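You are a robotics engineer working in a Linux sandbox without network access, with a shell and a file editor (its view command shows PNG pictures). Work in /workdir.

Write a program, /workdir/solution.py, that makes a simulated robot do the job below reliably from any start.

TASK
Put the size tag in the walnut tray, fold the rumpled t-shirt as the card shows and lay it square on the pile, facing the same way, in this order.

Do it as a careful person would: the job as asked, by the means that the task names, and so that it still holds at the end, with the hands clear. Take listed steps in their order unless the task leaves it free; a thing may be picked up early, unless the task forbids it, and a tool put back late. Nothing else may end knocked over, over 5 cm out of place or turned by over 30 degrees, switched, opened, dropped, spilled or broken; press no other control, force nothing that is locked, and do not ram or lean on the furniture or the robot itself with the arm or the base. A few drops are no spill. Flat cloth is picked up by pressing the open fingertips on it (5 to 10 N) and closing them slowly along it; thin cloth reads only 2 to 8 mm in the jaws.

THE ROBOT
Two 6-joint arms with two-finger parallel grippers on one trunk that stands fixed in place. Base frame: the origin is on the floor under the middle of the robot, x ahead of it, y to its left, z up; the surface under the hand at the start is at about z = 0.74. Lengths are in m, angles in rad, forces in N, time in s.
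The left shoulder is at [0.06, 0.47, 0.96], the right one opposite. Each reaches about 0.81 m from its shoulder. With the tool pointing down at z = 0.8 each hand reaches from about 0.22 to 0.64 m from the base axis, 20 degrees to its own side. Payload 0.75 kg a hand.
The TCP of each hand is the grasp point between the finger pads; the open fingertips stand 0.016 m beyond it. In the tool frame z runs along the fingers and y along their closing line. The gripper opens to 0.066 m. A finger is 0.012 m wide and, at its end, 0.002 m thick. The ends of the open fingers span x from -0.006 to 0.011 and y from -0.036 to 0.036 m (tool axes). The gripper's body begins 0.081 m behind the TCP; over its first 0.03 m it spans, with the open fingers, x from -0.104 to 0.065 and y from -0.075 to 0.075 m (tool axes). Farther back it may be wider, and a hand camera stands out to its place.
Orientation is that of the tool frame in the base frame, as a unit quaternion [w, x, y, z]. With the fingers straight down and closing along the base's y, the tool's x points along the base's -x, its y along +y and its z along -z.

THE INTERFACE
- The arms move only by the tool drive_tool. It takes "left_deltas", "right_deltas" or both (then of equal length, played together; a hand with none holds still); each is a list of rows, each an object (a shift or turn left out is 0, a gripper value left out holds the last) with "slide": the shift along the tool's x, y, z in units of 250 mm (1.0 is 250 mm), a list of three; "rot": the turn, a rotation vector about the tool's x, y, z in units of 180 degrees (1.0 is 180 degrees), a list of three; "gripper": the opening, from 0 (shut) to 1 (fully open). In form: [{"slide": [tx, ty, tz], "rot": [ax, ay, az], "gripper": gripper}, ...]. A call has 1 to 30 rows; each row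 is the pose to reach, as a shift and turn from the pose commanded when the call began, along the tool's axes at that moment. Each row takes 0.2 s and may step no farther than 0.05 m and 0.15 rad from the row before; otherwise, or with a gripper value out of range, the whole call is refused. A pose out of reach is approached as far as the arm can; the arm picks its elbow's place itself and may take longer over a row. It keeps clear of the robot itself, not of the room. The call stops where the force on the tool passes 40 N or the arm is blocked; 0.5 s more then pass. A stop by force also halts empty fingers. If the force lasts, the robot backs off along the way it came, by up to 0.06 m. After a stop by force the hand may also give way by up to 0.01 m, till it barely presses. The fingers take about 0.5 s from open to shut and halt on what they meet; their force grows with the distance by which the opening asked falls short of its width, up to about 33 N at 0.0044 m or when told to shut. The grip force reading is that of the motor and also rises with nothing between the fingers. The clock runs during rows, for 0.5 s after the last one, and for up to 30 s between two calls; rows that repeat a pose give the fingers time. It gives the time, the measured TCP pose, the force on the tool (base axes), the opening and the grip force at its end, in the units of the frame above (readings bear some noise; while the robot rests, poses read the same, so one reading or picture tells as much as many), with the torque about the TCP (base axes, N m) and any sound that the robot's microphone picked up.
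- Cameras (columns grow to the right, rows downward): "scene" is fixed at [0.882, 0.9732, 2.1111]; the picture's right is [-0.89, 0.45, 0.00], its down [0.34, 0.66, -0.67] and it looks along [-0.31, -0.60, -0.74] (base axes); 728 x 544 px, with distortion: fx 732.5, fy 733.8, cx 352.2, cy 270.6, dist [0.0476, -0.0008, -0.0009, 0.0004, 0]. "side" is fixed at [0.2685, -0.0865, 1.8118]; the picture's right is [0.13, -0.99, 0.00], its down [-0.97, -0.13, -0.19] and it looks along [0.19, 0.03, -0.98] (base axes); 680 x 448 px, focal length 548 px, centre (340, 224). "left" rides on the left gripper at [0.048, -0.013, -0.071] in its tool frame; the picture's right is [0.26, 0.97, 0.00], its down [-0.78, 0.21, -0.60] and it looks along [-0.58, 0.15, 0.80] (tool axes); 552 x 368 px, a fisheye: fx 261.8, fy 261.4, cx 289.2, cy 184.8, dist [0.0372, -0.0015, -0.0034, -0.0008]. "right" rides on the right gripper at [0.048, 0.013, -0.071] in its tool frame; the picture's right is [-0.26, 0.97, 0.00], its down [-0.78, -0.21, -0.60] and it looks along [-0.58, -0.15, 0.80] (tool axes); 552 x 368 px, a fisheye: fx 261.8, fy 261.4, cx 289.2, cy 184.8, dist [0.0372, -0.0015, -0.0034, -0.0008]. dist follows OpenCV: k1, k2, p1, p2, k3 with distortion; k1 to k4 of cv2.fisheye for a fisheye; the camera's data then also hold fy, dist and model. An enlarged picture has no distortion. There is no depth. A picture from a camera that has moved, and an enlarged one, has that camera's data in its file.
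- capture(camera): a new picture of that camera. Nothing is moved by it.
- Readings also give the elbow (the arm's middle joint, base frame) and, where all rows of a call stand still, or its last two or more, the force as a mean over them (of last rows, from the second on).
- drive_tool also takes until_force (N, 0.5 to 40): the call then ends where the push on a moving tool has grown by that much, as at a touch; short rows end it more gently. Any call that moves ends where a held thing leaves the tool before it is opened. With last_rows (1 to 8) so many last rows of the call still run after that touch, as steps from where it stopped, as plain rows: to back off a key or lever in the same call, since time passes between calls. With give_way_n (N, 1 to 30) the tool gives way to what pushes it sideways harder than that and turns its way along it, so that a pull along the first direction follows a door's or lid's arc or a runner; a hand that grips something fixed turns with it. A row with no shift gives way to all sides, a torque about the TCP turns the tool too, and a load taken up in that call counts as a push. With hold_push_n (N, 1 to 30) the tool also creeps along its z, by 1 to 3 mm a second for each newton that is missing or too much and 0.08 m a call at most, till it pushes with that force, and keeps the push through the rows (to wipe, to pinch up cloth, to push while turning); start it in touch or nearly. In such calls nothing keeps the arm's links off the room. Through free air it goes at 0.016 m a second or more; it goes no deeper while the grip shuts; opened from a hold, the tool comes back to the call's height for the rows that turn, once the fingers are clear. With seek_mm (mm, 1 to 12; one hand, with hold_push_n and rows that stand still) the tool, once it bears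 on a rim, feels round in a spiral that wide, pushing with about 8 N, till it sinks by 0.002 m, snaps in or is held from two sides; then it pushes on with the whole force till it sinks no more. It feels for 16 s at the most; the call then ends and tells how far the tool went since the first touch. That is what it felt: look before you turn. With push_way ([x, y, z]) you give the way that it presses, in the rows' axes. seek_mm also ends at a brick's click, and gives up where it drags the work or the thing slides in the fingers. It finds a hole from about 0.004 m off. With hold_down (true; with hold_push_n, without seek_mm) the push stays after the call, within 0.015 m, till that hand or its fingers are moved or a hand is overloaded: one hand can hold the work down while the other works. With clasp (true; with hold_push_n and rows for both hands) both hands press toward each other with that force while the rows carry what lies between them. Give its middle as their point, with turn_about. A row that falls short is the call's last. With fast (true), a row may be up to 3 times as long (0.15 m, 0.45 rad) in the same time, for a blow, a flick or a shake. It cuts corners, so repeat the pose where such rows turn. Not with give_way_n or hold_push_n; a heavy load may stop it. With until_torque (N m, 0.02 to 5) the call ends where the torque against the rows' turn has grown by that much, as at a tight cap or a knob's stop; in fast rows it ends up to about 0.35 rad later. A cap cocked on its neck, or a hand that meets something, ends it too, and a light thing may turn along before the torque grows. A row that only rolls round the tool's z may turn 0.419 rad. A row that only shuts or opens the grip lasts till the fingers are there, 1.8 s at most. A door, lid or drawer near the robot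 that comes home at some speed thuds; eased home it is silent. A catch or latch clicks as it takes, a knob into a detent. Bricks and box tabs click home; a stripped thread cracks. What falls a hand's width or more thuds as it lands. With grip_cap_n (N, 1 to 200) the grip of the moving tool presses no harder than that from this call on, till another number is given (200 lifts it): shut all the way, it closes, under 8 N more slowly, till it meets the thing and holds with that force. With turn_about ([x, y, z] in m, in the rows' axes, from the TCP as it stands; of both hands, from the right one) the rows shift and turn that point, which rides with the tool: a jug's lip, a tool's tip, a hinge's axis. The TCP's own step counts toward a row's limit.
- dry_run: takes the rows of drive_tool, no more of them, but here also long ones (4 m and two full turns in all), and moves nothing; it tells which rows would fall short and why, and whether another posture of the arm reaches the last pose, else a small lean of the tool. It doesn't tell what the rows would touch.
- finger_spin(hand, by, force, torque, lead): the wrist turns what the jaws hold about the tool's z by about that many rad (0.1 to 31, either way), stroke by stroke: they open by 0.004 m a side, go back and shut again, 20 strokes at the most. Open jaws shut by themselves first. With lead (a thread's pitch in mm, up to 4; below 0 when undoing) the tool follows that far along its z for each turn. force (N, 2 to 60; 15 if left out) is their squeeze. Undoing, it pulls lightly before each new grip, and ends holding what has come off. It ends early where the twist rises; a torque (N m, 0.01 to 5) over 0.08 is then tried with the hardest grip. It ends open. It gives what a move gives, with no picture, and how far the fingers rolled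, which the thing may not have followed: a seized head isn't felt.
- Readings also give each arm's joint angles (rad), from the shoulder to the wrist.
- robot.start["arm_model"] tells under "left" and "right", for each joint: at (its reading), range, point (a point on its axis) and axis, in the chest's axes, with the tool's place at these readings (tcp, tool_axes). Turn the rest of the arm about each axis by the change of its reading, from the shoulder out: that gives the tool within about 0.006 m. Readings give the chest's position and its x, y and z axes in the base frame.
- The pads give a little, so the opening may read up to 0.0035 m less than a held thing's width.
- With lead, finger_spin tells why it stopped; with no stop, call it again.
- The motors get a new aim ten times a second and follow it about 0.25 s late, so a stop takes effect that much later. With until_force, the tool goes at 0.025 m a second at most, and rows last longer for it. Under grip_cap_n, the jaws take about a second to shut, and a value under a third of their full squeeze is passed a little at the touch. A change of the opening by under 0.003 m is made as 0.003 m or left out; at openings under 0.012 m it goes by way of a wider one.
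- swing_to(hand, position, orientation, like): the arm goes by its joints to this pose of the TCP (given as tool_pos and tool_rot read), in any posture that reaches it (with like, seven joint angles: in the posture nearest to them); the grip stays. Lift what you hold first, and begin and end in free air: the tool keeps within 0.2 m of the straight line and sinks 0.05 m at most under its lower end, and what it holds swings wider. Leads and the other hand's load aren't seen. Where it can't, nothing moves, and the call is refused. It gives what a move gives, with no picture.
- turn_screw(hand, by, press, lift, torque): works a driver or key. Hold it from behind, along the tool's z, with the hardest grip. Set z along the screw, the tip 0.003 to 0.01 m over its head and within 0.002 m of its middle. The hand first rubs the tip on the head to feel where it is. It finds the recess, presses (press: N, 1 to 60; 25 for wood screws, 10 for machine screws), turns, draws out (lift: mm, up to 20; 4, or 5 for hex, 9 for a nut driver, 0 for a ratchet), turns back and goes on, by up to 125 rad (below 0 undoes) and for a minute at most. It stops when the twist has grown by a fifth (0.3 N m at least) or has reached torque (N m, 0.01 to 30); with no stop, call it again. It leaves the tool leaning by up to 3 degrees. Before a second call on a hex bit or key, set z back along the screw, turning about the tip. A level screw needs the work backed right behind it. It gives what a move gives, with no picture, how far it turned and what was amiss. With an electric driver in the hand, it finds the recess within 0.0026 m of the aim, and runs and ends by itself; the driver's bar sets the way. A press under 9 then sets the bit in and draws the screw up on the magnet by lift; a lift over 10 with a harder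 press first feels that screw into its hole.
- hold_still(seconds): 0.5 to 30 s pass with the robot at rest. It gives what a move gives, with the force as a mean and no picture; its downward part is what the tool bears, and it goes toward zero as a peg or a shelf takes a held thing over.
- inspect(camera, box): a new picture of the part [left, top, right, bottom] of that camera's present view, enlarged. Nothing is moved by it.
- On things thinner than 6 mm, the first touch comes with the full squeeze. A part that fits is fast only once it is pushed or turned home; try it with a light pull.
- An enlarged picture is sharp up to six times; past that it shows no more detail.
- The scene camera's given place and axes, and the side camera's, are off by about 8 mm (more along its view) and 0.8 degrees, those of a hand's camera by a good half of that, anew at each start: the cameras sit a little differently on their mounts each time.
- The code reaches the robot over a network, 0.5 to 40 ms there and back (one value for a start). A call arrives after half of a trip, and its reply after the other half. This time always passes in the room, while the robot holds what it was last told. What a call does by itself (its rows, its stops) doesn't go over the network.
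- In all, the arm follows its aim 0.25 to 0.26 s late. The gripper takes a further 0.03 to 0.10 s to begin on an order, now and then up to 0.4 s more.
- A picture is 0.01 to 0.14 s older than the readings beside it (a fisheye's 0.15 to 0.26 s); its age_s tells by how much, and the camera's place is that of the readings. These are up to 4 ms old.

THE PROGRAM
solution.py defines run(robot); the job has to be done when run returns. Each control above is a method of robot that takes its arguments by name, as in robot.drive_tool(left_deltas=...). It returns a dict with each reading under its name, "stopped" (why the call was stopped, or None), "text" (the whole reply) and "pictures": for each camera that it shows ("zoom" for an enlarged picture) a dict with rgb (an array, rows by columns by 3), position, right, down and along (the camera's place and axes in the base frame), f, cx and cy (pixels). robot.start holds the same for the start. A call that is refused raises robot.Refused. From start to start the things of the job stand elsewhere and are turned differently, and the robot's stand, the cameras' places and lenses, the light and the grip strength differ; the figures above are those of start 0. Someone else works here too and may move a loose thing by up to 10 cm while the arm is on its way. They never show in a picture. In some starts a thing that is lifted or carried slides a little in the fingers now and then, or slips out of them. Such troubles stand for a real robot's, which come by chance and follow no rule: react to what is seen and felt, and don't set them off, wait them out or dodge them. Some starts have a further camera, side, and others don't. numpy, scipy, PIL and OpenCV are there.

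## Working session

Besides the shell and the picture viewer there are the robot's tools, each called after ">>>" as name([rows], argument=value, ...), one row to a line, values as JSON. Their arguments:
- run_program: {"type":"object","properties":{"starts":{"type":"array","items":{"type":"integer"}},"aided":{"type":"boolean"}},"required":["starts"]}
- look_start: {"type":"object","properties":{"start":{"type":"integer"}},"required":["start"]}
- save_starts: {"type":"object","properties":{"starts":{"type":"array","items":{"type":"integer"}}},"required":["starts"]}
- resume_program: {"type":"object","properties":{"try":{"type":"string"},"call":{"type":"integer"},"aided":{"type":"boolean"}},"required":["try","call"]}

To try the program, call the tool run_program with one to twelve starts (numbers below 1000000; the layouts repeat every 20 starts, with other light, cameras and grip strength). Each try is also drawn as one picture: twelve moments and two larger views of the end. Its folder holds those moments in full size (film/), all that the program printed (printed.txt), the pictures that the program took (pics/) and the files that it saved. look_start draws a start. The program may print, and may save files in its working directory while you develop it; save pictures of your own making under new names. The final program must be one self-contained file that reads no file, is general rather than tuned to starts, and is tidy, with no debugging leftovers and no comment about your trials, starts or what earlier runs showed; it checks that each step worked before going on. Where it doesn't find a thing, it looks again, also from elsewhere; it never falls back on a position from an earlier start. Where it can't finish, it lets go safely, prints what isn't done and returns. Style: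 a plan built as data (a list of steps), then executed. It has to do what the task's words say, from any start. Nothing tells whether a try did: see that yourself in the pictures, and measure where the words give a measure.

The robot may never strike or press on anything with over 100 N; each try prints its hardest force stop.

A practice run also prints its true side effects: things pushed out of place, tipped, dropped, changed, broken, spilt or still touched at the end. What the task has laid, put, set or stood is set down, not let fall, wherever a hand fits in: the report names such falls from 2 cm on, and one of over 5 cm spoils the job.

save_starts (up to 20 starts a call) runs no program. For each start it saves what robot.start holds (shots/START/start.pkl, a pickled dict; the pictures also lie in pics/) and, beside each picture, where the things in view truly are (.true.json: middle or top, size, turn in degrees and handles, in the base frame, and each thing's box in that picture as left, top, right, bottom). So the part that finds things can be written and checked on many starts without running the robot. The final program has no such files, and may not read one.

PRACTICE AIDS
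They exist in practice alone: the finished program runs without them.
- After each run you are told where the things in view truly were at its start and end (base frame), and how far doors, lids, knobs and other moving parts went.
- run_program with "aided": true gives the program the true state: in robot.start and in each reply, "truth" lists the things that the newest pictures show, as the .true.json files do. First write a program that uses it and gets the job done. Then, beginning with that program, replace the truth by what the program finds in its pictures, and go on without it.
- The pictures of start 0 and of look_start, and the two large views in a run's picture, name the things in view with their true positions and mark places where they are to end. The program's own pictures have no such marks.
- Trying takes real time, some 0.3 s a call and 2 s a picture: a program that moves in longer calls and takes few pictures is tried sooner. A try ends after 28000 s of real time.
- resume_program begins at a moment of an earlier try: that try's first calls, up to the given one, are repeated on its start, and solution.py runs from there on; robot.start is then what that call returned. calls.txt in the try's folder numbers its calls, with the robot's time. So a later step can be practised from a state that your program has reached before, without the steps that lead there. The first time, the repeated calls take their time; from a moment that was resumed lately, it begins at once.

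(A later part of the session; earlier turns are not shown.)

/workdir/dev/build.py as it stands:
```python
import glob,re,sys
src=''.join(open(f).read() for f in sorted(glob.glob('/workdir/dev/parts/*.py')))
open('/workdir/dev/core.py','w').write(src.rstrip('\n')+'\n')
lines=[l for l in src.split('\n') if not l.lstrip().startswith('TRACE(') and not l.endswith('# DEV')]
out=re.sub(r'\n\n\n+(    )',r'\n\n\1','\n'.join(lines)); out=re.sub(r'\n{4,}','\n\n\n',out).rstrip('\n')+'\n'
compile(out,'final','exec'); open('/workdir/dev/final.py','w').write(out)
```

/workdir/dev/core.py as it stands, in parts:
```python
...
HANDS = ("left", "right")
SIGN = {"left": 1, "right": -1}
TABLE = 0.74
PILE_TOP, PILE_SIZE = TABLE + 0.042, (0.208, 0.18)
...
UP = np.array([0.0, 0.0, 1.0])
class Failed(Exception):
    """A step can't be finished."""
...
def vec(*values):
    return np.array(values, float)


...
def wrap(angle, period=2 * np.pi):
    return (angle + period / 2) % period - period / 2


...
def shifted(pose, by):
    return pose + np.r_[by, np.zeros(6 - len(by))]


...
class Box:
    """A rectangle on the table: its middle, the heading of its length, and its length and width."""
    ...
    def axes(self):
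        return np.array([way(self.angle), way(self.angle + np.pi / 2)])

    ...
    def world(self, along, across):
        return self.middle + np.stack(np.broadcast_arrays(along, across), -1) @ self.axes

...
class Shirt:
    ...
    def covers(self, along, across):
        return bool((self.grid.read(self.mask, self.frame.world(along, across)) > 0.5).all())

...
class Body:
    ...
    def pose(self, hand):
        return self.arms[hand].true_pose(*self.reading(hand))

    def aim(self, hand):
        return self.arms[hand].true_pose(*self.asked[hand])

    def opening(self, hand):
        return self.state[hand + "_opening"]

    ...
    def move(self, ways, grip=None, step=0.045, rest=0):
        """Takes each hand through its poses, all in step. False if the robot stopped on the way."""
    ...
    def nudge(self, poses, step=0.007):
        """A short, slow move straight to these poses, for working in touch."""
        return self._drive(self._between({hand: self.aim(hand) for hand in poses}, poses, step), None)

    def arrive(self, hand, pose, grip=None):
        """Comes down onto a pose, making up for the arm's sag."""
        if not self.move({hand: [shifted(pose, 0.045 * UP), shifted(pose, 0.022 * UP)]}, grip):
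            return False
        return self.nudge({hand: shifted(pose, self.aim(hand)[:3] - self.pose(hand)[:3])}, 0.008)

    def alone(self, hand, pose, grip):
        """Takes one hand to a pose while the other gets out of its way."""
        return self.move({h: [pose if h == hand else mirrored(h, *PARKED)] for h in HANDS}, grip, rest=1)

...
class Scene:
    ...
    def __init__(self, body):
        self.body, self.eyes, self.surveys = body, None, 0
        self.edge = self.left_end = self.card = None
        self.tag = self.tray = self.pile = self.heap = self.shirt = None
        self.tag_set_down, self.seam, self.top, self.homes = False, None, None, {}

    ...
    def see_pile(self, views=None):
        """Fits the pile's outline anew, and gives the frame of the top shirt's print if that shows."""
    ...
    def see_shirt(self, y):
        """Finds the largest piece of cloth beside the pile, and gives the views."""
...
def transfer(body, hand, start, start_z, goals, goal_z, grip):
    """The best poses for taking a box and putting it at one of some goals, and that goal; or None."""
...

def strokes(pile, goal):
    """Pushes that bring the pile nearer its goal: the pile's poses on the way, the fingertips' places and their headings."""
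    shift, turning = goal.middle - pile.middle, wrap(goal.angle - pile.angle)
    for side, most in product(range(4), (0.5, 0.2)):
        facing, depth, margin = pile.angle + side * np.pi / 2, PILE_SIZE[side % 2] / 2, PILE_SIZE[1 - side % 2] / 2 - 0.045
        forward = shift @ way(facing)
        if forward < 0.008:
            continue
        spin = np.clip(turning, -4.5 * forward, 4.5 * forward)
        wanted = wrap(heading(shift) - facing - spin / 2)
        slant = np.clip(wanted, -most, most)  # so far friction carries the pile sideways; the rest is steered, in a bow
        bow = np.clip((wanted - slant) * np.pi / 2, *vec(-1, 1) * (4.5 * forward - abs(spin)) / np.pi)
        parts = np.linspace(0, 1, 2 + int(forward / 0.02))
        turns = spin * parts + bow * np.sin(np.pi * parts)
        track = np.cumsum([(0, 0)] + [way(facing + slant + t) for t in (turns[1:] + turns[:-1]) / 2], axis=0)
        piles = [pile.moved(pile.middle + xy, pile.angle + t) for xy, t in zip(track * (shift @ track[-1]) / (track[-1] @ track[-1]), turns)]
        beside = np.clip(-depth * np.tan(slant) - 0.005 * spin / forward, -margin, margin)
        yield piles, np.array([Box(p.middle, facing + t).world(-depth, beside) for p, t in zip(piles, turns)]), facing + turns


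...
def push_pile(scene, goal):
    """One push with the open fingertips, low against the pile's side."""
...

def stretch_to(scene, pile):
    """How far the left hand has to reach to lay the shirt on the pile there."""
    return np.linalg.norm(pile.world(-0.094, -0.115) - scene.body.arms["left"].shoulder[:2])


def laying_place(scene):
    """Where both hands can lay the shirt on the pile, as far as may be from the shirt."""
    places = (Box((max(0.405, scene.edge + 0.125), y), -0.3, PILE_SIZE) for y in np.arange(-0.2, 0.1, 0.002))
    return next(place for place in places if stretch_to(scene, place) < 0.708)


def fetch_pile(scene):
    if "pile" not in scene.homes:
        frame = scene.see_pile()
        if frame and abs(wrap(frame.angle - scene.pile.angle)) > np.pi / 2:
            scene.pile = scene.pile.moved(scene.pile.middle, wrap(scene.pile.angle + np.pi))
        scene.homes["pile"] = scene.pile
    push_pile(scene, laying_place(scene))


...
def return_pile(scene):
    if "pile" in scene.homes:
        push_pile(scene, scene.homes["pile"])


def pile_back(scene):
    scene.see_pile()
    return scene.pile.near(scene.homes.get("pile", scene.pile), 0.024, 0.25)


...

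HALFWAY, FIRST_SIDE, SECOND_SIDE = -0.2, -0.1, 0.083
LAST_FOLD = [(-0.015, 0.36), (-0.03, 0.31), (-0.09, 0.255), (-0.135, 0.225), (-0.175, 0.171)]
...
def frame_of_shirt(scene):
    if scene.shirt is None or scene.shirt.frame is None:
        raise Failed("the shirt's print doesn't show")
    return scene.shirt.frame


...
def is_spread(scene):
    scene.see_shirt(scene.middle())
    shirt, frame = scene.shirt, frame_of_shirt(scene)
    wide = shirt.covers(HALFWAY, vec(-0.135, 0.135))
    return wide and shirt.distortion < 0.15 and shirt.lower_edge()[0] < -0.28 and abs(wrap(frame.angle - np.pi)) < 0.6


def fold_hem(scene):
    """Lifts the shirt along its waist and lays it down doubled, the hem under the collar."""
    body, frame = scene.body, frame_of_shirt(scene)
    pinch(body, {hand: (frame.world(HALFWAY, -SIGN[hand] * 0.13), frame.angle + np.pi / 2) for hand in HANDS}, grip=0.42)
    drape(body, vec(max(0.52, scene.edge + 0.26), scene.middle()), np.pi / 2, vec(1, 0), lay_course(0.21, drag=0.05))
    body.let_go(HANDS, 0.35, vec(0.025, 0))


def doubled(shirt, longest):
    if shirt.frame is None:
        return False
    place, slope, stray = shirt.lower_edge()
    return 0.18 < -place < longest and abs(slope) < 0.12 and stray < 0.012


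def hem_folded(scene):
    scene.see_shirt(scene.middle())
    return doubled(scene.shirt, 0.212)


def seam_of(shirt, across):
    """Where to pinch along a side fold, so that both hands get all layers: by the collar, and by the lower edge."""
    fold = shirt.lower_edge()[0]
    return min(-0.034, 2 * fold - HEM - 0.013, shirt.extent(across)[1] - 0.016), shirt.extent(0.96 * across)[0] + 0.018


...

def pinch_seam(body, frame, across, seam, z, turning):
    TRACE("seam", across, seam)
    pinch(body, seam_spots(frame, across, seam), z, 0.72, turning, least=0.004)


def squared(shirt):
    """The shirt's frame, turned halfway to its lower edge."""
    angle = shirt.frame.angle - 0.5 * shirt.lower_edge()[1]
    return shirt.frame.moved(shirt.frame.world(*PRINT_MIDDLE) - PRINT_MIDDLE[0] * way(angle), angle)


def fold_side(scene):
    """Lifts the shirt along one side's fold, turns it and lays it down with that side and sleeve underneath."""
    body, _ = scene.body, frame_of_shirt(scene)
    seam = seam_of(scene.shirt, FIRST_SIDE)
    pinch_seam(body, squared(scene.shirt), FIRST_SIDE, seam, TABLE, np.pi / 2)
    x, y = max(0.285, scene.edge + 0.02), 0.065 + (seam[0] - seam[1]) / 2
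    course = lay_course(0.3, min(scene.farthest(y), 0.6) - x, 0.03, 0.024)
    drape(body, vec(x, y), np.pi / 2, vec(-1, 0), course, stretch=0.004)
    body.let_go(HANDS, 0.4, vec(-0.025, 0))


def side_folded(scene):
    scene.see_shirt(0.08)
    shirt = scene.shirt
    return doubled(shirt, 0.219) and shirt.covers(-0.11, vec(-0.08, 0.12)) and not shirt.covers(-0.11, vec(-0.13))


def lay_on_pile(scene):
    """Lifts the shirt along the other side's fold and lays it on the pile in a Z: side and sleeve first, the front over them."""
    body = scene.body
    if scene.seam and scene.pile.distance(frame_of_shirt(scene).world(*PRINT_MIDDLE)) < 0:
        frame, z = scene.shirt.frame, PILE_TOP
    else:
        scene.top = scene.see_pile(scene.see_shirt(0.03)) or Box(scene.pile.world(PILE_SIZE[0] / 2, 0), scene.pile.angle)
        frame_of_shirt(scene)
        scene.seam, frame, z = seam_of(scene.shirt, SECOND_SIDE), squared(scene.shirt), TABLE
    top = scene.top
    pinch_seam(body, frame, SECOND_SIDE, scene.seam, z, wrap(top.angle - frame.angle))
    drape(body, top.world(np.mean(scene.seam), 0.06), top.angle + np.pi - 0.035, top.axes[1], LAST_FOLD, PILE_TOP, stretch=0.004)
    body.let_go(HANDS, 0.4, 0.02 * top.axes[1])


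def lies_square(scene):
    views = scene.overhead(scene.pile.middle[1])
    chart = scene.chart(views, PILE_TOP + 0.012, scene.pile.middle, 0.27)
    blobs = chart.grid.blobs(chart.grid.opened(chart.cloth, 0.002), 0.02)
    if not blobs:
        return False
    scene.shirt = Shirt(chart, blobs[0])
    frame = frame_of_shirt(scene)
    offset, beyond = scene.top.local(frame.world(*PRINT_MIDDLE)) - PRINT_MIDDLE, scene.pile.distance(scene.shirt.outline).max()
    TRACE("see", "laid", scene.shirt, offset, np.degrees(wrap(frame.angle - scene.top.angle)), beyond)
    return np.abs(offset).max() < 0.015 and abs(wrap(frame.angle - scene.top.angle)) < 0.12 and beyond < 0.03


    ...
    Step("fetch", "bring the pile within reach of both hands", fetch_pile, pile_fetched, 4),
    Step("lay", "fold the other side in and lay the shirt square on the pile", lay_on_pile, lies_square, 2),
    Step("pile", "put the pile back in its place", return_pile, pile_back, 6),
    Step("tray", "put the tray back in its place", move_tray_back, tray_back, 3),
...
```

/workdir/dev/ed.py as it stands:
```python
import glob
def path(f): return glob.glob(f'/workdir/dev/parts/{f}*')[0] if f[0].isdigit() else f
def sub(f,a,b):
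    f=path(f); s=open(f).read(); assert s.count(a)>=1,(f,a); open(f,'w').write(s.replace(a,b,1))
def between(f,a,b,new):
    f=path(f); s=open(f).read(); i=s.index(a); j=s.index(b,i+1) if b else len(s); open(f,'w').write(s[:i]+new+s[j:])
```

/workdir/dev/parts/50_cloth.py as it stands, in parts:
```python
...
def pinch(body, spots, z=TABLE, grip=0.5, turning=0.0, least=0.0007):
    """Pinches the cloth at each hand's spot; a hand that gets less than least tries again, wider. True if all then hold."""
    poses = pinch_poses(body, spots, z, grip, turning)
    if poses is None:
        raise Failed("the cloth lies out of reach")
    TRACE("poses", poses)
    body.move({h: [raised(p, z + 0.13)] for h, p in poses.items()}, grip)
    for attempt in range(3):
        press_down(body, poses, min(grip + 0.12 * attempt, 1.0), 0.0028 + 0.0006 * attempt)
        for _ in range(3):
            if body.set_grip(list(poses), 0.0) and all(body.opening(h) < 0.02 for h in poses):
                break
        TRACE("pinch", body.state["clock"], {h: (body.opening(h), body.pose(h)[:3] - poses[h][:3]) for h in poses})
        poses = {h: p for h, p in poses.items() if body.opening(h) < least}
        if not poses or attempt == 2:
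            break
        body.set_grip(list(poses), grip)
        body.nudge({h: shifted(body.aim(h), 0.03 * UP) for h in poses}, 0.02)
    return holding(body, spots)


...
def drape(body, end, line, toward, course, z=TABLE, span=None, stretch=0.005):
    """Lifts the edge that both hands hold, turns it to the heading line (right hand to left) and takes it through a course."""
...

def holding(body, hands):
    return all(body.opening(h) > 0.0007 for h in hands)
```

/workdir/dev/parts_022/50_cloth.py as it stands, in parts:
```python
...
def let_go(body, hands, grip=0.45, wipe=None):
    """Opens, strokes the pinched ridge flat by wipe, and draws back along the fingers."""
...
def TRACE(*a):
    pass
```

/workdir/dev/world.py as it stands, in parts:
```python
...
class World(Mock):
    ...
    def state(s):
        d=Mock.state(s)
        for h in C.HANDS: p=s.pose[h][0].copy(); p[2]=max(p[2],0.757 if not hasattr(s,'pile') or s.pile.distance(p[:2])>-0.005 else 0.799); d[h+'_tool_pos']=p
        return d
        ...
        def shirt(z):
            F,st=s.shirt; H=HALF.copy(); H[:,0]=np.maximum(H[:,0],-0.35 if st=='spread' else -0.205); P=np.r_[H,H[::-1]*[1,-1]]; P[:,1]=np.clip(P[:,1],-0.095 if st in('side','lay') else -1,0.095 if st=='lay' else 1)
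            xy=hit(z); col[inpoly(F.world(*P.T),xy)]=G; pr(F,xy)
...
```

View /workdir/v/a.png

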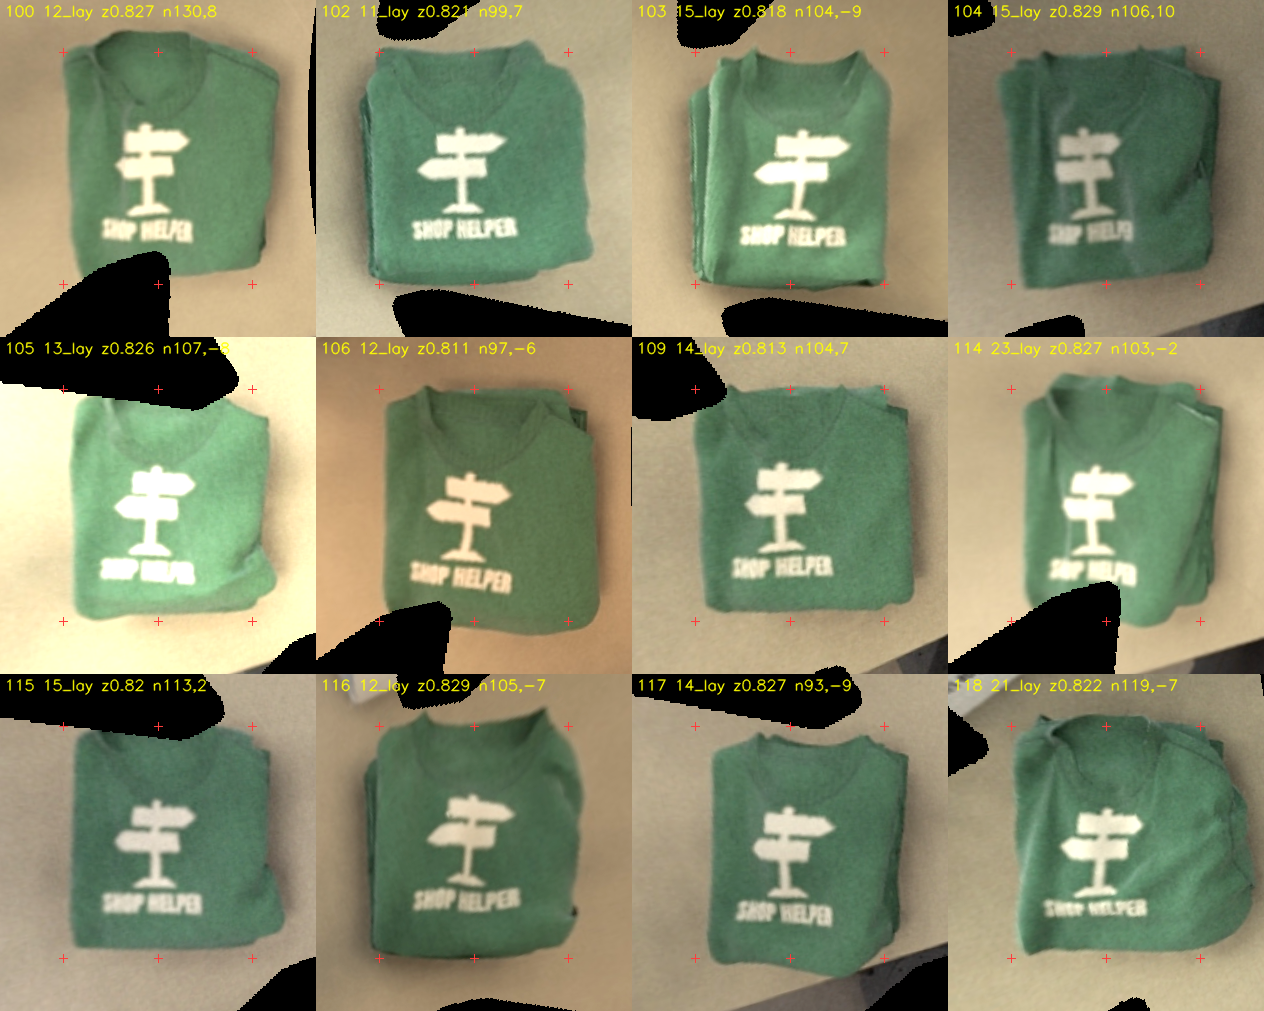

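```bash
cd /workdir/dev; for k in 0 5 4 8; do awk '/^S /{p=($2=="drag")} p' ../runs/024_start$k/log.txt | cut -c1-200; done; grep -n "LAST_FOLD" core_0*.py | grep -v drape | cut -c1-220; for k in $(seq 0 19); do [ -f ../shots/$k/pics/000_side.png ] && echo -n "$k "; done; echo; for k in 100 102 103 104 105 106 109 114 115 116 117 118; do ls ../runs/023_start$k/pics | grep -c side; done | tr '\n' ' '; which gcc cc g++ clang tcc; cat devkit.py
```

```text
S drag -0.075 -0.03 0.008 (-0.06, 0.0) pile Box([ 0.475 -0.399], 20.0, [0.229 0.189])
 D 0 0.4161 -0.4519 0.7856 0.0473 0.475 -0.399 0.3491 0.488 -0.395 0.3491 1.6 -0.8 2.6
 D 1 0.4168 -0.4529 0.7758 0.0465 0.475 -0.399 0.3491 0.488 -0.395 0.3491 -1.1 0.6 9.4
 D 0.33 0.404 -0.4535 0.7753 0.058 0.467 -0.402 0.3142 0.48 -0.397 0.3142 9.2 -0.5 7.3
 D 0.67 0.384 -0.454 0.7752 0.0613 0.452 -0.407 0.2443 0.466 -0.4 0.2443 9.8 0.0 6.4
 D 1 0.3648 -0.454 0.7751 0.0566 0.437 -0.411 0.192 0.451 -0.403 0.192 9.5 -0.6 7.4
real 292
S drag 0.07 -0.03 0.014 (0.0, 0.08) pile Box([ 0.489 -0.397], 16.0, [0.229 0.189])
 D 0 0.5646 -0.4047 0.7841 -1.5756 0.489 -0.397 0.2793 0.475 -0.383 0.0873 1.5 0.8 1.8
 D 1 0.566 -0.405 0.7743 -1.5758 0.489 -0.397 0.2793 0.475 -0.383 0.0873 -4.7 -0.3 16.8
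 D 0.33 0.5691 -0.401 0.7741 -1.5785 0.493 -0.393 0.2793 0.478 -0.379 0.1047 -9.4 -6.9 17.9
 D 0.67 0.5738 -0.3763 0.7749 -1.584 0.497 -0.368 0.2793 0.483 -0.354 0.1047 -5.8 -7.4 14.5
 D 1 0.5736 -0.3469 0.7749 -1.5809 0.497 -0.34 0.2967 0.482 -0.325 0.1047 -5.5 -6.4 13.9
real 303
S drag -0.075 -0.03 0.014 (-0.09, 0.0) pile Box([ 0.661 -0.447], -3.0, [0.229 0.189])
 D 0 0.5842 -0.4713 0.7854 -0.0061 0.661 -0.447 -0.0524 0.658 -0.44 -0.0873 1.8 -0.1 2.5
 D 1 0.5855 -0.4718 0.7756 -0.0119 0.661 -0.447 -0.0524 0.658 -0.44 -0.0873 -4.0 -0.4 12.9
 D 0.33 0.5644 -0.4718 0.7756 0.0088 0.641 -0.448 -0.0524 0.638 -0.44 -0.0873 11.1 0.8 9.8
 D 0.67 0.5348 -0.4715 0.7755 0.0133 0.612 -0.448 -0.0524 0.609 -0.441 -0.0873 10.2 -0.9 11.2
 D 1 0.5071 -0.4713 0.7754 0.0137 0.584 -0.448 -0.0698 0.582 -0.442 -0.1047 10.0 1.0 12.0
real 180
S drag -0.075 -0.03 0.005 (-0.06, 0.03) pile Box([ 0.525 -0.356], -1.0, [0.229 0.189])
 D 0 0.4497 -0.384 0.7848 -0.4797 0.525 -0.356 -0.0175 0.536 -0.354 -0.0698 0.4 0.2 3.3
 D 1 0.4503 -0.3838 0.7776 -0.4813 0.526 -0.356 -0.0175 0.536 -0.354 -0.0698 -0.4 -1.2 6.0
 D 0.33 0.4369 -0.3801 0.776 -0.4787 0.514 -0.355 -0.0524 0.524 -0.354 -0.0873 8.1 -1.0 6.9
 D 0.67 0.4165 -0.371 0.7761 -0.4802 0.497 -0.351 -0.1047 0.507 -0.354 -0.1396 9.1 -1.8 6.8
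 D 1 0.3963 -0.3603 0.7759 -0.4861 0.48 -0.348 -0.1745 0.49 -0.351 -0.2269 7.1 -0.7 6.2
S drag 0.07 -0.03 0.02 (0.0, 0.08) pile Box([ 0.478 -0.348], -11.0, [0.229 0.189])
 D 0 0.5425 -0.3887 0.7861 1.5667 0.478 -0.348 -0.192 0.489 -0.351 -0.2269 0.2 0.4 1.9
 D 1 0.5438 -0.3888 0.7739 1.5644 0.478 -0.349 -0.192 0.489 -0.351 -0.2269 -8.5 -2.3 23.4
 D 0.33 0.544 -0.3885 0.7735 1.5644 0.478 -0.348 -0.192 0.489 -0.351 -0.2269 -15.9 -8.8 24.0
 D 0.67 0.5527 -0.3665 0.7746 1.5529 0.488 -0.326 -0.192 0.498 -0.328 -0.2269 -4.5 -9.3 18.3
 D 1 0.5564 -0.3395 0.7746 1.5524 0.491 -0.299 -0.192 0.501 -0.302 -0.2269 -4.3 -9.3 18.9
1293:LAST_FOLD = [(-0.015, 0.36), (-0.03, 0.31), (-0.09, 0.255), (-0.135, 0.225), (-0.175, 0.171)]
1294:LAST_FOLD += [(-0.145, 0.166), (-0.085, 0.116), (-0.037, 0.066), (0, 0.028)]
0 1 2 3 4 5 6 7 8 9 10 11 12 13 14 15 16 17 18 19 
2 2 2 2 2 2 2 2 2 2 2 2 import os, builtins, pickle, time, numpy as np
import core as C
from core import *
np.set_printoptions(precision=4,suppress=True,linewidth=220)
_log=None
def log(*a):
    global _log
    if _log is None: _log=open('log.txt','w')
    builtins.print(*a,file=_log); _log.flush()
def startno(): return int(os.getcwd().split('start')[-1].split('_')[0])
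def things(tr):
    T={}
    for t in (tr['things'] if isinstance(tr,dict) else tr or []):
        if 'top' in t: continue
        n=t['name']; T['shirt' if n.startswith('rumpled') else ('top' if t['centre'][2]>0.76 else 'bottom') if n.startswith('folded') else n]=t
    return T
class Spy:
    """wraps the robot: keeps the newest truth and logs stops"""
    def __init__(s,r): s.r=r; s.start=r.start; s.Refused=r.Refused; s.T=things(r.start.get('truth'))
    def __getattr__(s,n):
        f=getattr(s.r,n)
        def g(**k):
            o=f(**k); s.T.update(things(o.get('truth')))
            if o.get('stopped'): log('  STOPPED',n,o['clock'],o['stopped'])
            if n=='drive_tool':
                extra=[l for l in o['text'].split('\n') if l and not l.startswith(('left_','right_','chest','clock','left joints','right joints','stopped','stops so far','truth'))]
                if extra: log('  note',o['clock'],str(extra)[:300])
            return o
        return g
def save(name,obj): pickle.dump(obj,open(name+'.pkl','wb'))
def guarded(f):
    def run(robot):
        import traceback
        T0=time.time()
        try: f(Spy(robot))
        except Exception: log('CRASH',traceback.format_exc()); builtins.print('CRASH')
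        log('real',round(time.time()-T0))
    return run
C.TRACE=log
LOOK=[(0.33,0.16,1.09,-1.65,-0.2),(0.45,0.15,1.09,-1.55,0.2)]
def perp(d): return vec(-d[1],d[0])
class X:
    """experiment bench"""
    def __init__(s,r):
        s.r=r; s.b=Body(r); s.n=0; s.y0=0.0
    def survey(s):
        b=s.b; V=[]
        for row in SURVEY:
            b.move({h:[mirrored(h,*row)] for h in HANDS},grip=1,rest=1); V+=[b.view(h) for h in HANDS]
        s.eyes={h:Eye([v for v in V if v.hand==h]) for h in HANDS}
        P=calibrate(V,{h:s.eyes[h].field for h in HANDS}); save('cal',(V,dict(s.r.T),P)); s.V=V
        g=Grid((0.12,0.95),(-0.72,0.6),0.003); ch=Chart(g,V,s.eyes,0.742); s.pile=find_pile(ch); b.room['pile']=(s.pile,0.785)
        s.brink=find_brink(ch); s.edge=s.brink.world(1,0)[0]; s.card=c=find_card(ch); log('edge',s.edge,'t',b.state['clock'],c and (c.middle,c.angle,c.size))
        if c:
            for h in (0.05,0.12,0.19,0.265): b.room[f'card{h}']=(Box(c.world(0.28*(h-0.05),0),c.angle,(0.2-0.56*(h-0.05),max(c.size[1],0.43))),TABLE+h)
    def cloth(s,V,z=0.744,foot=False):
        g=Grid((0.14,0.82),(s.y0-0.4,s.y0+0.4)); ch=Chart(g,V,s.eyes,z)
        return g,g.blobs(g.opened((ch.footprint if foot else ch.cloth)&(s.pile.distance(g.xy)>0.008),0.002))[0]
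    def look(s,name,poses=LOOK,z=0.744):
        b=s.b; V=[]; rows=poses if b.aim('left')[0]+b.aim('right')[0]<0.8 else poses[::-1]
        for row in rows:
            if not b.move({h:[mirrored(h,*row,s.y0)] for h in HANDS},grip=1,rest=1): b.move({h:[mirrored(h,*row,s.y0)] for h in HANDS},grip=1,rest=1)
            if b.unsure: log('realign',{h:b.pose(h)-b.aim(h) for h in HANDS}); b.realign(); log('   after',{h:b.pose(h)-b.aim(h) for h in HANDS})
            V+=[b.view(h) for h in HANDS]
        s.n+=1; t=s.r.T.get('shirt'); save(f'look{s.n}_{name}',(V,dict(s.r.T))); s.V=V
        if t: log('==',name,'t',b.state['clock'],'own',t['own_corners'],'neck',t['neck'],'open',t['lies_open'],'top',t['top_z'])
        s.g,s.m=s.cloth(V,z); s.o=s.g.outline(s.m)
    def marks(s):
        t=s.r.T['shirt']; oc=np.array(t['own_corners'])[:,:2]; n=np.array(t['neck'][:2]); hem=(oc[0]+oc[1])/2
        return oc,n,Box(hem,heading(n-hem),(1,1))
    def hang(s,end,angle,w,L,z=TABLE,yaw=None,lean=0.3,drag=0.0,endlean=None,first=None):
        """lifts what both hands hold and lays it down; the hands' line is across angle, they travel along d=way(angle)*sign(L)"""
        b=s.b; d=way(angle)*np.sign(L); L=abs(L); n=way(angle+np.pi/2); W={}
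        rows=[(0.9*L+drag,L+0.06),(0.9*L+drag,L-0.01),(0.68*L+drag*0.7,0.62*L+0.01),(0.29*L,0.19*L+0.012),(0.146*L,0.035),(0,0.018)]
        mid=np.mean([b.aim(h)[:2] for h in HANDS],0); top=end-rows[0][0]*d; half=(mid+top)/2; half[0]=max(half[0],0.34)
        a0=heading(b.aim('left')[:2]-b.aim('right')[:2])-np.pi/2; a0=angle+wrap(a0-angle); w0=np.linalg.norm(b.aim('left')[:2]-b.aim('right')[:2])/2
        for h in HANDS:
            k=SIGN[h]; p=b.aim(h); yw=p[3]+angle-a0 if yaw is None else angle-k*yaw; ln=-k*n*lean; be=b.arms[h].bearing(end+k*w*n); yw=be+np.clip(yw-be,-1.1,1.1)
            W[h]=[raised(p,0.83)]
            for f,xy,zz in ((0.5,(mid+half)/2,0.74+0.6*L+0.03),(1,half,z+L+0.06)):
                a=a0+f*(angle-a0); W[h].append(pose_at(xy+k*(w0+f*(w-w0))*way(a+np.pi/2),max(zz,0.84),p[3]+f*(yw-p[3]),p[4:]+f*(lean*-k*way(a+np.pi/2)-p[4:])))
            W[h]+=[pose_at(end-back*d+k*w*n,z+up,yw,ln-(0 if endlean is None else endlean*d*max(0,1-back/(0.6*L)))) for back,up in rows]
        ok=b.move(W); log('hung',ok,[b.opening(h) for h in HANDS],{h:b.pose(h)-W[h][-1] for h in HANDS})
    def tips(s):
        g,m=s.cloth(s.V,foot=True); return [t for t in find_tips(g,m) if t[2]<1.8]
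    def pair_of(s,tips): return max(((l,r) for l in tips for r in tips if l[0][1]-r[0][1]>0.08),key=lambda p:p[0][0][1]-p[1][0][1]-1.5*(p[0][0][0]+p[1][0][0]))
    def pass1(s,xh):
        l,r=s.pair_of(s.tips()); pinch(s.b,{h:(t[0]+0.012*way(t[1]),t[1]) for h,t in zip(HANDS,(l,r))},grip=0.55,over=0.88)
        s.hang(vec(xh,s.y0),0,0.155,-0.41,yaw=0.8); let_go(s.b,HANDS)
    def pass1_horn(s):
        tips=s.tips(); oc,n,F=s.marks(); A=min(tips,key=lambda t:np.linalg.norm(t[0]-oc[1])); H=min(tips,key=lambda t:np.linalg.norm(t[0]-n)); log('A,H',A,H)
        pinch(s.b,{h:(t[0]+0.011*way(t[1]),t[1]) for h,t in zip(HANDS,(H,A))},grip=0.45,over=0.9)
        s.hang(vec(0.6,s.y0+0.05),0,0.17,0.36,yaw=0.6); let_go(s.b,HANDS)
    def side_pass(s):
        oc,n,F=s.marks(); pinch(s.b,{'left':(oc[2]+F.axes.T@[-0.008,-0.014],F.angle-1.3),'right':(oc[1]+F.axes.T@[0.012,-0.012],F.angle-0.8)})
        s.hang(vec(0.6,s.y0+0.04),0,0.155,0.36,yaw=0.6); let_go(s.b,HANDS)
    def shoulders(s,xh,a):
        b=s.b; oc,n,F=s.marks(); F=Box(n,F.angle,(1,1)); L=F.local(s.g.xy[s.m]); sp={}; back=[]
        for h in HANDS:
            top=L[:,0]>-0.12; ac=min(a,(L[top,1]*SIGN[h]).max()-0.02); al=L[np.abs(L[:,1]-SIGN[h]*ac)<0.003,0].max()-0.015
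            sp[h]=(F.world(al,SIGN[h]*ac),F.angle-1.9*SIGN[h]); back.append((al,ac))
        al,ac=np.array(back).T; w=(np.hypot(ac,0.6*al).mean()); log('shoulder',al,ac,w); pinch(b,sp)
        s.hang(vec(xh+0.41+al.mean()*0.8,s.y0),0,w,0.41+al.mean()*0.6,yaw=0.9,lean=0.2,drag=0.025); let_go(b,HANDS)
    def hem_pass(s,xh,away,corners=True,f=0.0925):
        b=s.b; oc,n,F=s.marks(); c=oc[[0,1]] if away else oc[[1,0]]; sp={}
        for h,p,q in zip(HANDS,c,c[::-1]):
            near=s.g.xy[s.m&(np.linalg.norm(s.g.xy-p,axis=2)<0.04)]; u=unit(near.mean(0)-p); sp[h]=(p+0.016*u,heading(u))
        pinch(b,sp,grip=0.45); k=1 if away else -1
        s.hang(vec(xh-0.014*k,s.y0),0,0.142,0.41*k,yaw=0.8,drag=0.015)
        if corners:
            W={h:[np.r_[xh-0.018*k,s.y0+SIGN[h]*(0.103+0.039*np.cos(t)),0.76+0.035*np.sin(t),b.aim(h)[3:]] for t in np.linspace(0,np.pi,5)[1:]] for h in HANDS}
            b.move(W,step=0.025); log('corners',{h:b.pose(h)-W[h][-1] for h in HANDS})
        let_go(b,HANDS,0.4)
    def frame(s):
        oc,n,F=s.marks(); L=F.local(s.o); F=Box(F.world(np.percentile(L[np.abs(L[:,1])<0.06,0],15),0),F.angle,(1,1)); return F
    def arc(s,h,to,height,z=0.764,n=6):
        a=s.b.aim(h); p=s.b.pose(h)[:2]
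        return [pose_at(p+(to-p)*(1-np.cos(t))/2,0.757+(z-0.757)*t/np.pi+height*np.sin(t),a[3],a[4:]) for t in np.linspace(0,np.pi,n+1)[1:]]
    def sleeve_spot(s,F,k,where):
        L=F.local(s.o)*[1,k]; up=L[L[:,0]>0.2]
        if where=='tip': return up[np.argmax(up[:,1]+0.3*up[:,0])]+[-0.008,-0.016]
        return vec(where,L[np.abs(L[:,0]-where)<0.004,1].max()-0.014)
    def park(s,h): s.b.move({h:[mirrored(h,0.42,0.26,0.93,-0.8,0.1,s.y0)]})
    def sleeves(s,where,f=0.0925):
        b=s.b; F=s.frame()
        for h in HANDS:
            k=SIGN[F.axes[1,1]>0 and h or HANDS[h=='left']]; p=s.sleeve_spot(F,k,where); log('sleeve',h,p)
            pinch(b,{h:(F.world(p[0],k*p[1]),F.angle-0.3*k)},grip=0.45); y=2*f+0.012-(p[1]-0.015)
            W={h:s.arc(h,F.world(p[0],k*y),0.35*(p[1]-y))}; b.move(W,step=0.035); log('laid',b.pose(h)-W[h][-1],b.opening(h)); let_go(b,[h],0.4); s.park(h)
    def side(s,F,h,f=0.0925):
        b=s.b; k=SIGN[h]; o=HANDS[h=='left']; L=F.local(s.o)*[1,k]; corner=L[np.argmax(L[:,1]-L[:,0])]
        P={o:corner+[0.02,-0.011],h:s.sleeve_spot(F,k,0.3)}; log('side',h,P)
        pinch(b,{n:(F.world(p[0],k*p[1]),F.angle) for n,p in P.items()},grip=0.42); W={}
        for n,p in P.items():
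            y=2*f+0.012-(p[1]-0.014); W[n]=s.arc(n,F.world(p[0],k*y),max(0.035,0.35*(p[1]-y)))
        b.move(W,step=0.035); log('laid',{n:b.pose(n)-W[n][-1] for n in W},[b.opening(n) for n in W]); let_go(b,HANDS,0.4)
    def strip(s):
        oc,n,F=s.marks(); B=Box(s.g.xy[s.m].mean(0),F.angle,(0.4,0.185)).fitted(s.o); return B
    def hem(s,total=0.212,sweep=0.015):
        b=s.b; B=s.strip(); L=B.local(s.o); lo=-B.size[0]/2; hi=L[:,0].max(); log('strip',B.middle,np.degrees(B.angle),B.size,hi-lo)
        k=np.sign(B.axes[1,1]); w=0.068
        for inset in (0.014,0.022,0.03,0.04):
            sp={h:(B.world(lo+inset,k*SIGN[h]*w),B.angle+np.pi/2) for h in HANDS}
            if pinch_poses(b,sp,TABLE,0.45): break
        pinch(b,sp,grip=0.45); end=2*(hi-total)-lo-0.014-(inset+0.015)
        W={h:s.arc(h,B.world(end,k*SIGN[h]*w),0.115,0.772,8) for h in HANDS}
        b.move(W,step=0.04); log('laid',inset,{n:b.pose(n)-W[n][-1] for n in W},[b.opening(n) for n in W])
        b.set_grip(HANDS,0.3); b.move({h:[shifted(b.aim(h),np.r_[sweep*B.axes[0],0.004])] for h in HANDS}); let_go(b,HANDS,0.3)
    def packet(s):
        oc,n,F=s.marks(); c=s.g.xy[s.m].mean(0); B=Box(c,heading(n-c),(0.21,0.185)).fitted(s.o); log('packet',B.middle,np.degrees(B.angle),B.size,np.ptp(B.local(s.o),axis=0)); return B
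    def turn(s,end,angle,sign,swap=False,inset=0.008,grip=0.55):
        b=s.b; B=s.packet(); w=B.size[1]/2-0.02; P=[B.world(-B.size[0]/2+inset,k*w) for k in (1,-1)]
        P.sort(key=lambda p:p[0] if swap else -p[1]); pinch(b,{h:(p,B.angle+np.pi/2) for h,p in zip(HANDS,P)},grip=grip,over=0.87)
        s.hang(np.array(end),angle,w+0.002,0.21*sign,drag=0.025,endlean=0.45,lean=0.4); let_go(b,HANDS,0.4)
    def single(s,mode):
        b=s.b; B=s.packet(); t=s.r.T['top']; c=np.array(t['centre'][:2]); Q=Box(c,np.radians(t['yaw_deg'] if 'yaw_deg' in t else np.degrees(s.pile.angle)-90)+np.pi/2,(0.229,0.189)); Q=Box(c,s.pile.angle,(0.229,0.189)); h='right'; b.room.pop('pile')
        b.move({'left':[mirrored('left',0.4,0.3,1.05,-1.2,0.2)]})
        if mode=='lift':
            pinch(b,{h:(B.world(-B.size[0]/2+0.008,0),B.angle+np.pi/2)},grip=0.55); a=b.aim(h); yw=a[3]+wrap(Q.angle-B.angle)
            W=[raised(a,0.85),pose_at(B.middle,1.03,a[3])]+[pose_at(Q.world(al,0),0.782+up,yw) for al,up in ((0.1,0.26),(0.1,0.2),(0.05,0.14),(-0.045,0.052),(-0.075,0.035),(-0.105,0.02))]
        else:
            loc=vec(0,-1) if mode=='side' else vec(1,-1); p=loc*(B.size/2-0.012); pinch(b,{h:(B.world(*p),B.angle+(0 if mode=='side' else 0.8))},grip=0.55); a=b.aim(h); yw=a[3]+wrap(Q.angle-B.angle); e=Q.world(*p); u=unit(e-a[:2])
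            W=[pose_at(a[:2]+0.03*u,0.82,a[3],a[4:]),pose_at(a[:2]+0.07*u,0.845,a[3],a[4:]),pose_at(e-0.06*u,0.845,yw),pose_at(e,0.802,yw)]
        b.move({h:W},step=0.035); let_go(b,[h],0.4); V=[]
        for d in ((-0.1,0.02,0.0),(0.0,-0.05,1.2)):
            b.move({h:[pose_at(c+d[:2],1.06,d[2])]},grip=1,rest=1); V.append(b.view(h))
        s.n+=1; save(f'pile{s.n}_{mode}',(V,dict(s.r.T)))
    def pile_truth(s,name):
        b=s.b; c=np.array(s.r.T['top']['centre'][:2]); b.move({'right':[pose_at(c+[-0.08,-0.03],1.02,0.3)]},grip=1,rest=1); v=b.view('right'); s.n+=1; save(f'pile{s.n}_{name}',([v],dict(s.r.T)))
        T=s.r.T; log(name,b.state['clock'],{k:(T[k]['centre'],turned(T[k])) for k in ('top','bottom','size tag')}); return Box(T['bottom']['centre'][:2],np.radians(turned(T['bottom']))+np.pi/2,(0.222,0.185))
    def push(s,B,side,shift,spin=0.0,lean=0.3,z=0.009):
        b=s.b; h='right'; nrm=-vec(*side)@B.axes; depth=np.abs(side)@B.size/2; u=unit(shift); c=B.middle-u*depth/(u@nrm); face=heading(nrm); ln=lean*nrm
        if abs(wrap(face-b.arms[h].bearing(c)))>2.5: face=wrap(face+np.pi); ln=ln*0
        tips=lambda p,zz,f=0: pose_at(p-0.016*ln,TABLE+0.016+zz,face+f*spin,ln)
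        b.move({h:[tips(c-0.04*nrm,0.1),tips(c-0.035*nrm,0.03),tips(c-0.03*nrm,z)]},grip=1); err=b.aim(h)[:3]-b.pose(h)[:3]; log(' err',err)
        rot=lambda f: turn(UP*spin*f)[:2,:2]
        W=[shifted(tips(B.middle+f*np.array(shift)+rot(f)@(c-0.006*nrm-B.middle),z,f),err*[0,0,1]) for f in np.linspace(0,1,5)]
        b.move({h:W},step=0.025); log(' pushed to',B.middle+shift,np.degrees(B.angle+spin)-90,b.pose(h)-b.aim(h),b.state['right_force'])
        a=b.aim(h); b.move({h:[shifted(a,-0.025*nrm),raised(shifted(a,-0.03*nrm),0.88)]})
    def press_drag(s,xy,z,shift,depth):
        b=s.b; h='right'; P=pinch_poses(b,{h:(xy,1.57)},z,1); b.move({h:[raised(P[h],0.88)]},grip=1); press_down(b,P,1); a=shifted(b.aim(h),-depth*UP)
        b.nudge({h:a}); log(' force',b.state['right_force']); b.move({h:[shifted(a,shift)]},step=0.02); log(' dragged',shift,b.pose(h)-b.aim(h),b.state['right_force']); b.move({h:[raised(b.aim(h),0.9)]})
def turned(t): return [v for k,v in t.items() if 'deg' in k or 'turn' in k or 'yaw' in k][0]which: no gcc in (/usr/local/sbin:/usr/local/bin:/usr/sbin:/usr/bin:/sbin:/bin)
which: no cc in (/usr/local/sbin:/usr/local/bin:/usr/sbin:/usr/bin:/sbin:/bin)
which: no g++ in (/usr/local/sbin:/usr/local/bin:/usr/sbin:/usr/bin:/sbin:/bin)
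which: no clang in (/usr/local/sbin:/usr/local/bin:/usr/sbin:/usr/bin:/sbin:/bin)
which: no tcc in (/usr/local/sbin:/usr/local/bin:/usr/sbin:/usr/bin:/sbin:/bin)
```

```bash
cd /workdir/dev; cat > e1.py <<'EOF'
from ed import *
between('60','def strokes(','def stretch_to(','''def slide_pile(scene, goal, top):
    """Presses the open fingertips on the middle of the pile, from a height just over its top, and slides it over the table."""
    body, hand = scene.body, "right"
    body.room.pop("pile", None)
    poses = transfer(body, hand, scene.pile, PILE_TOP, [goal], PILE_TOP, 1.0)
    if poses is None:
        raise Failed("the pile lies out of reach")
    take, put, _ = poses
    TRACE("slide", scene.pile, "to", goal, take, put)
    body.alone(hand, shifted(take, 0.14 * UP), 1.0)
    if body.arrive(hand, shifted(take, (top - PILE_TOP) * UP)) and body.bear_down(hand, BEARING[0]):
        end = body.pose(hand) + put - take
        TRACE("bears", body.pose(hand) - take, body.state["right_force"])
        if body.move({hand: [body.aim(hand) + put - take]}, step=0.025):
            body.move({hand: [shifted(body.aim(hand), (end - body.pose(hand))[:2])]})
            scene.pile = goal
    TRACE("slid", body.pose(hand) - put, body.aim(hand) - put, body.state["right_force"])
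    slack = np.r_[body.pose(hand)[:2], body.aim(hand)[2:]]
    body.move({hand: [slack, slack, shifted(slack, 0.03 * UP), shifted(slack, 0.14 * UP)]})


BEARING = [0.007]


''')
sub('60','push_pile(scene, laying_place(scene))','slide_pile(scene, laying_place(scene), PILE_TOP + 0.002)')
sub('60','push_pile(scene, scene.homes["pile"])','slide_pile(scene, scene.homes["pile"], PILE_TOP + 0.02)')
sub('60','scene.pile), 0.024, 0.25)','scene.pile), 0.032, 0.25)')
sub('40','''    def alone(''','''    def bear_down(self, hand, give):
        """Lowers a hand until what it bears on keeps it this far above its aim."""
        free = self.pose(hand)[2] - self.aim(hand)[2]
        for _ in range(10):
            missing = give - (self.pose(hand)[2] - self.aim(hand)[2] - free)
            if missing < 0.0015:
                return True
            if not self.nudge({hand: shifted(self.aim(hand), -(missing + 0.001) * UP)}):
                break
        return False

    def alone(''')
sub('70','-0.2, -0.1, 0.083','-0.203, -0.1, 0.088')
sub('70','shirt.distortion < 0.15','shirt.distortion < 0.25')
sub('70','frame.world(HALFWAY, -SIGN[hand] * 0.13)','frame.world(HALFWAY - SIGN[hand] * 0.0045, -SIGN[hand] * 0.13)')
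sub('70','return 0.18 < -place < longest and abs(slope) < 0.12 and stray < 0.012','return 0.187 < -place < longest and abs(slope) < 0.16 and stray < 0.012')
sub('70','doubled(scene.shirt, 0.212)','doubled(scene.shirt, 0.224)')
sub('70','''    shirt = scene.shirt
    return doubled(shirt, 0.219) and shirt.covers(-0.11, vec(-0.08, 0.12)) and not shirt.covers(-0.11, vec(-0.13))''','''    return doubled(scene.shirt, 0.228) and scene.shirt.covers(-0.11, vec(-0.07, 0.12))''')
between('70','''    if scene.seam and scene.pile.distance''','''    body.let_go(HANDS, 0.4, 0.02''','''    scene.top = top = scene.see_pile(scene.see_shirt(0.03)) or Box(scene.pile.world(PILE_SIZE[0] / 2, 0), scene.pile.angle)
    frame_of_shirt(scene)
    seam, frame = seam_of(scene.shirt, SECOND_SIDE), squared(scene.shirt)
    pinch_seam(body, frame, SECOND_SIDE, seam, wrap(top.angle - frame.angle))
    drape(body, top.world(np.mean(seam), 0.068), top.angle + np.pi, top.axes[1], LAST_FOLD, PILE_TOP, stretch=0.004)
''')
sub('70','seam, z, turning):','seam, turning):')
sub('70','seam), z, 0.72, turning, least','seam), TABLE, 0.72, turning, least')
sub('70','seam, TABLE, np.pi / 2)','seam, np.pi / 2)')
sub('70','beyond < 0.03','beyond < 0.04')
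sub('70','max() < 0.015','max() < 0.02')
sub('55','self.tag_set_down, self.seam, self.top, self.homes = False, None, None, {}','self.tag_set_down, self.top, self.homes = False, None, {}')
sub('80','lies_square, 2)','lies_square, 1)')
sub('80','pile_back, 6)','pile_back, 3)')
sub('50','''wider. True if all then hold."""''','''wider."""''')
sub('50','''    return holding(body, spots)
''','''    if any(body.opening(hand) < 0.0007 for hand in spots):
        raise Failed("the fingers got no cloth")
''')
between('50','def holding(',None,'')
EOF
python3 e1.py; python3 build.py; tail -c 300 parts/50_cloth.py | cat -A | tail -5; grep -n "push\|Push" world.py | head -20
```

```text
        passed = sum(z + up > body.pose("left")[2] for _, up in course[:-1])$
        body.move({h: lay[h][passed:] for h in HANDS}, step=0.04)$
    return done$
$
$
```

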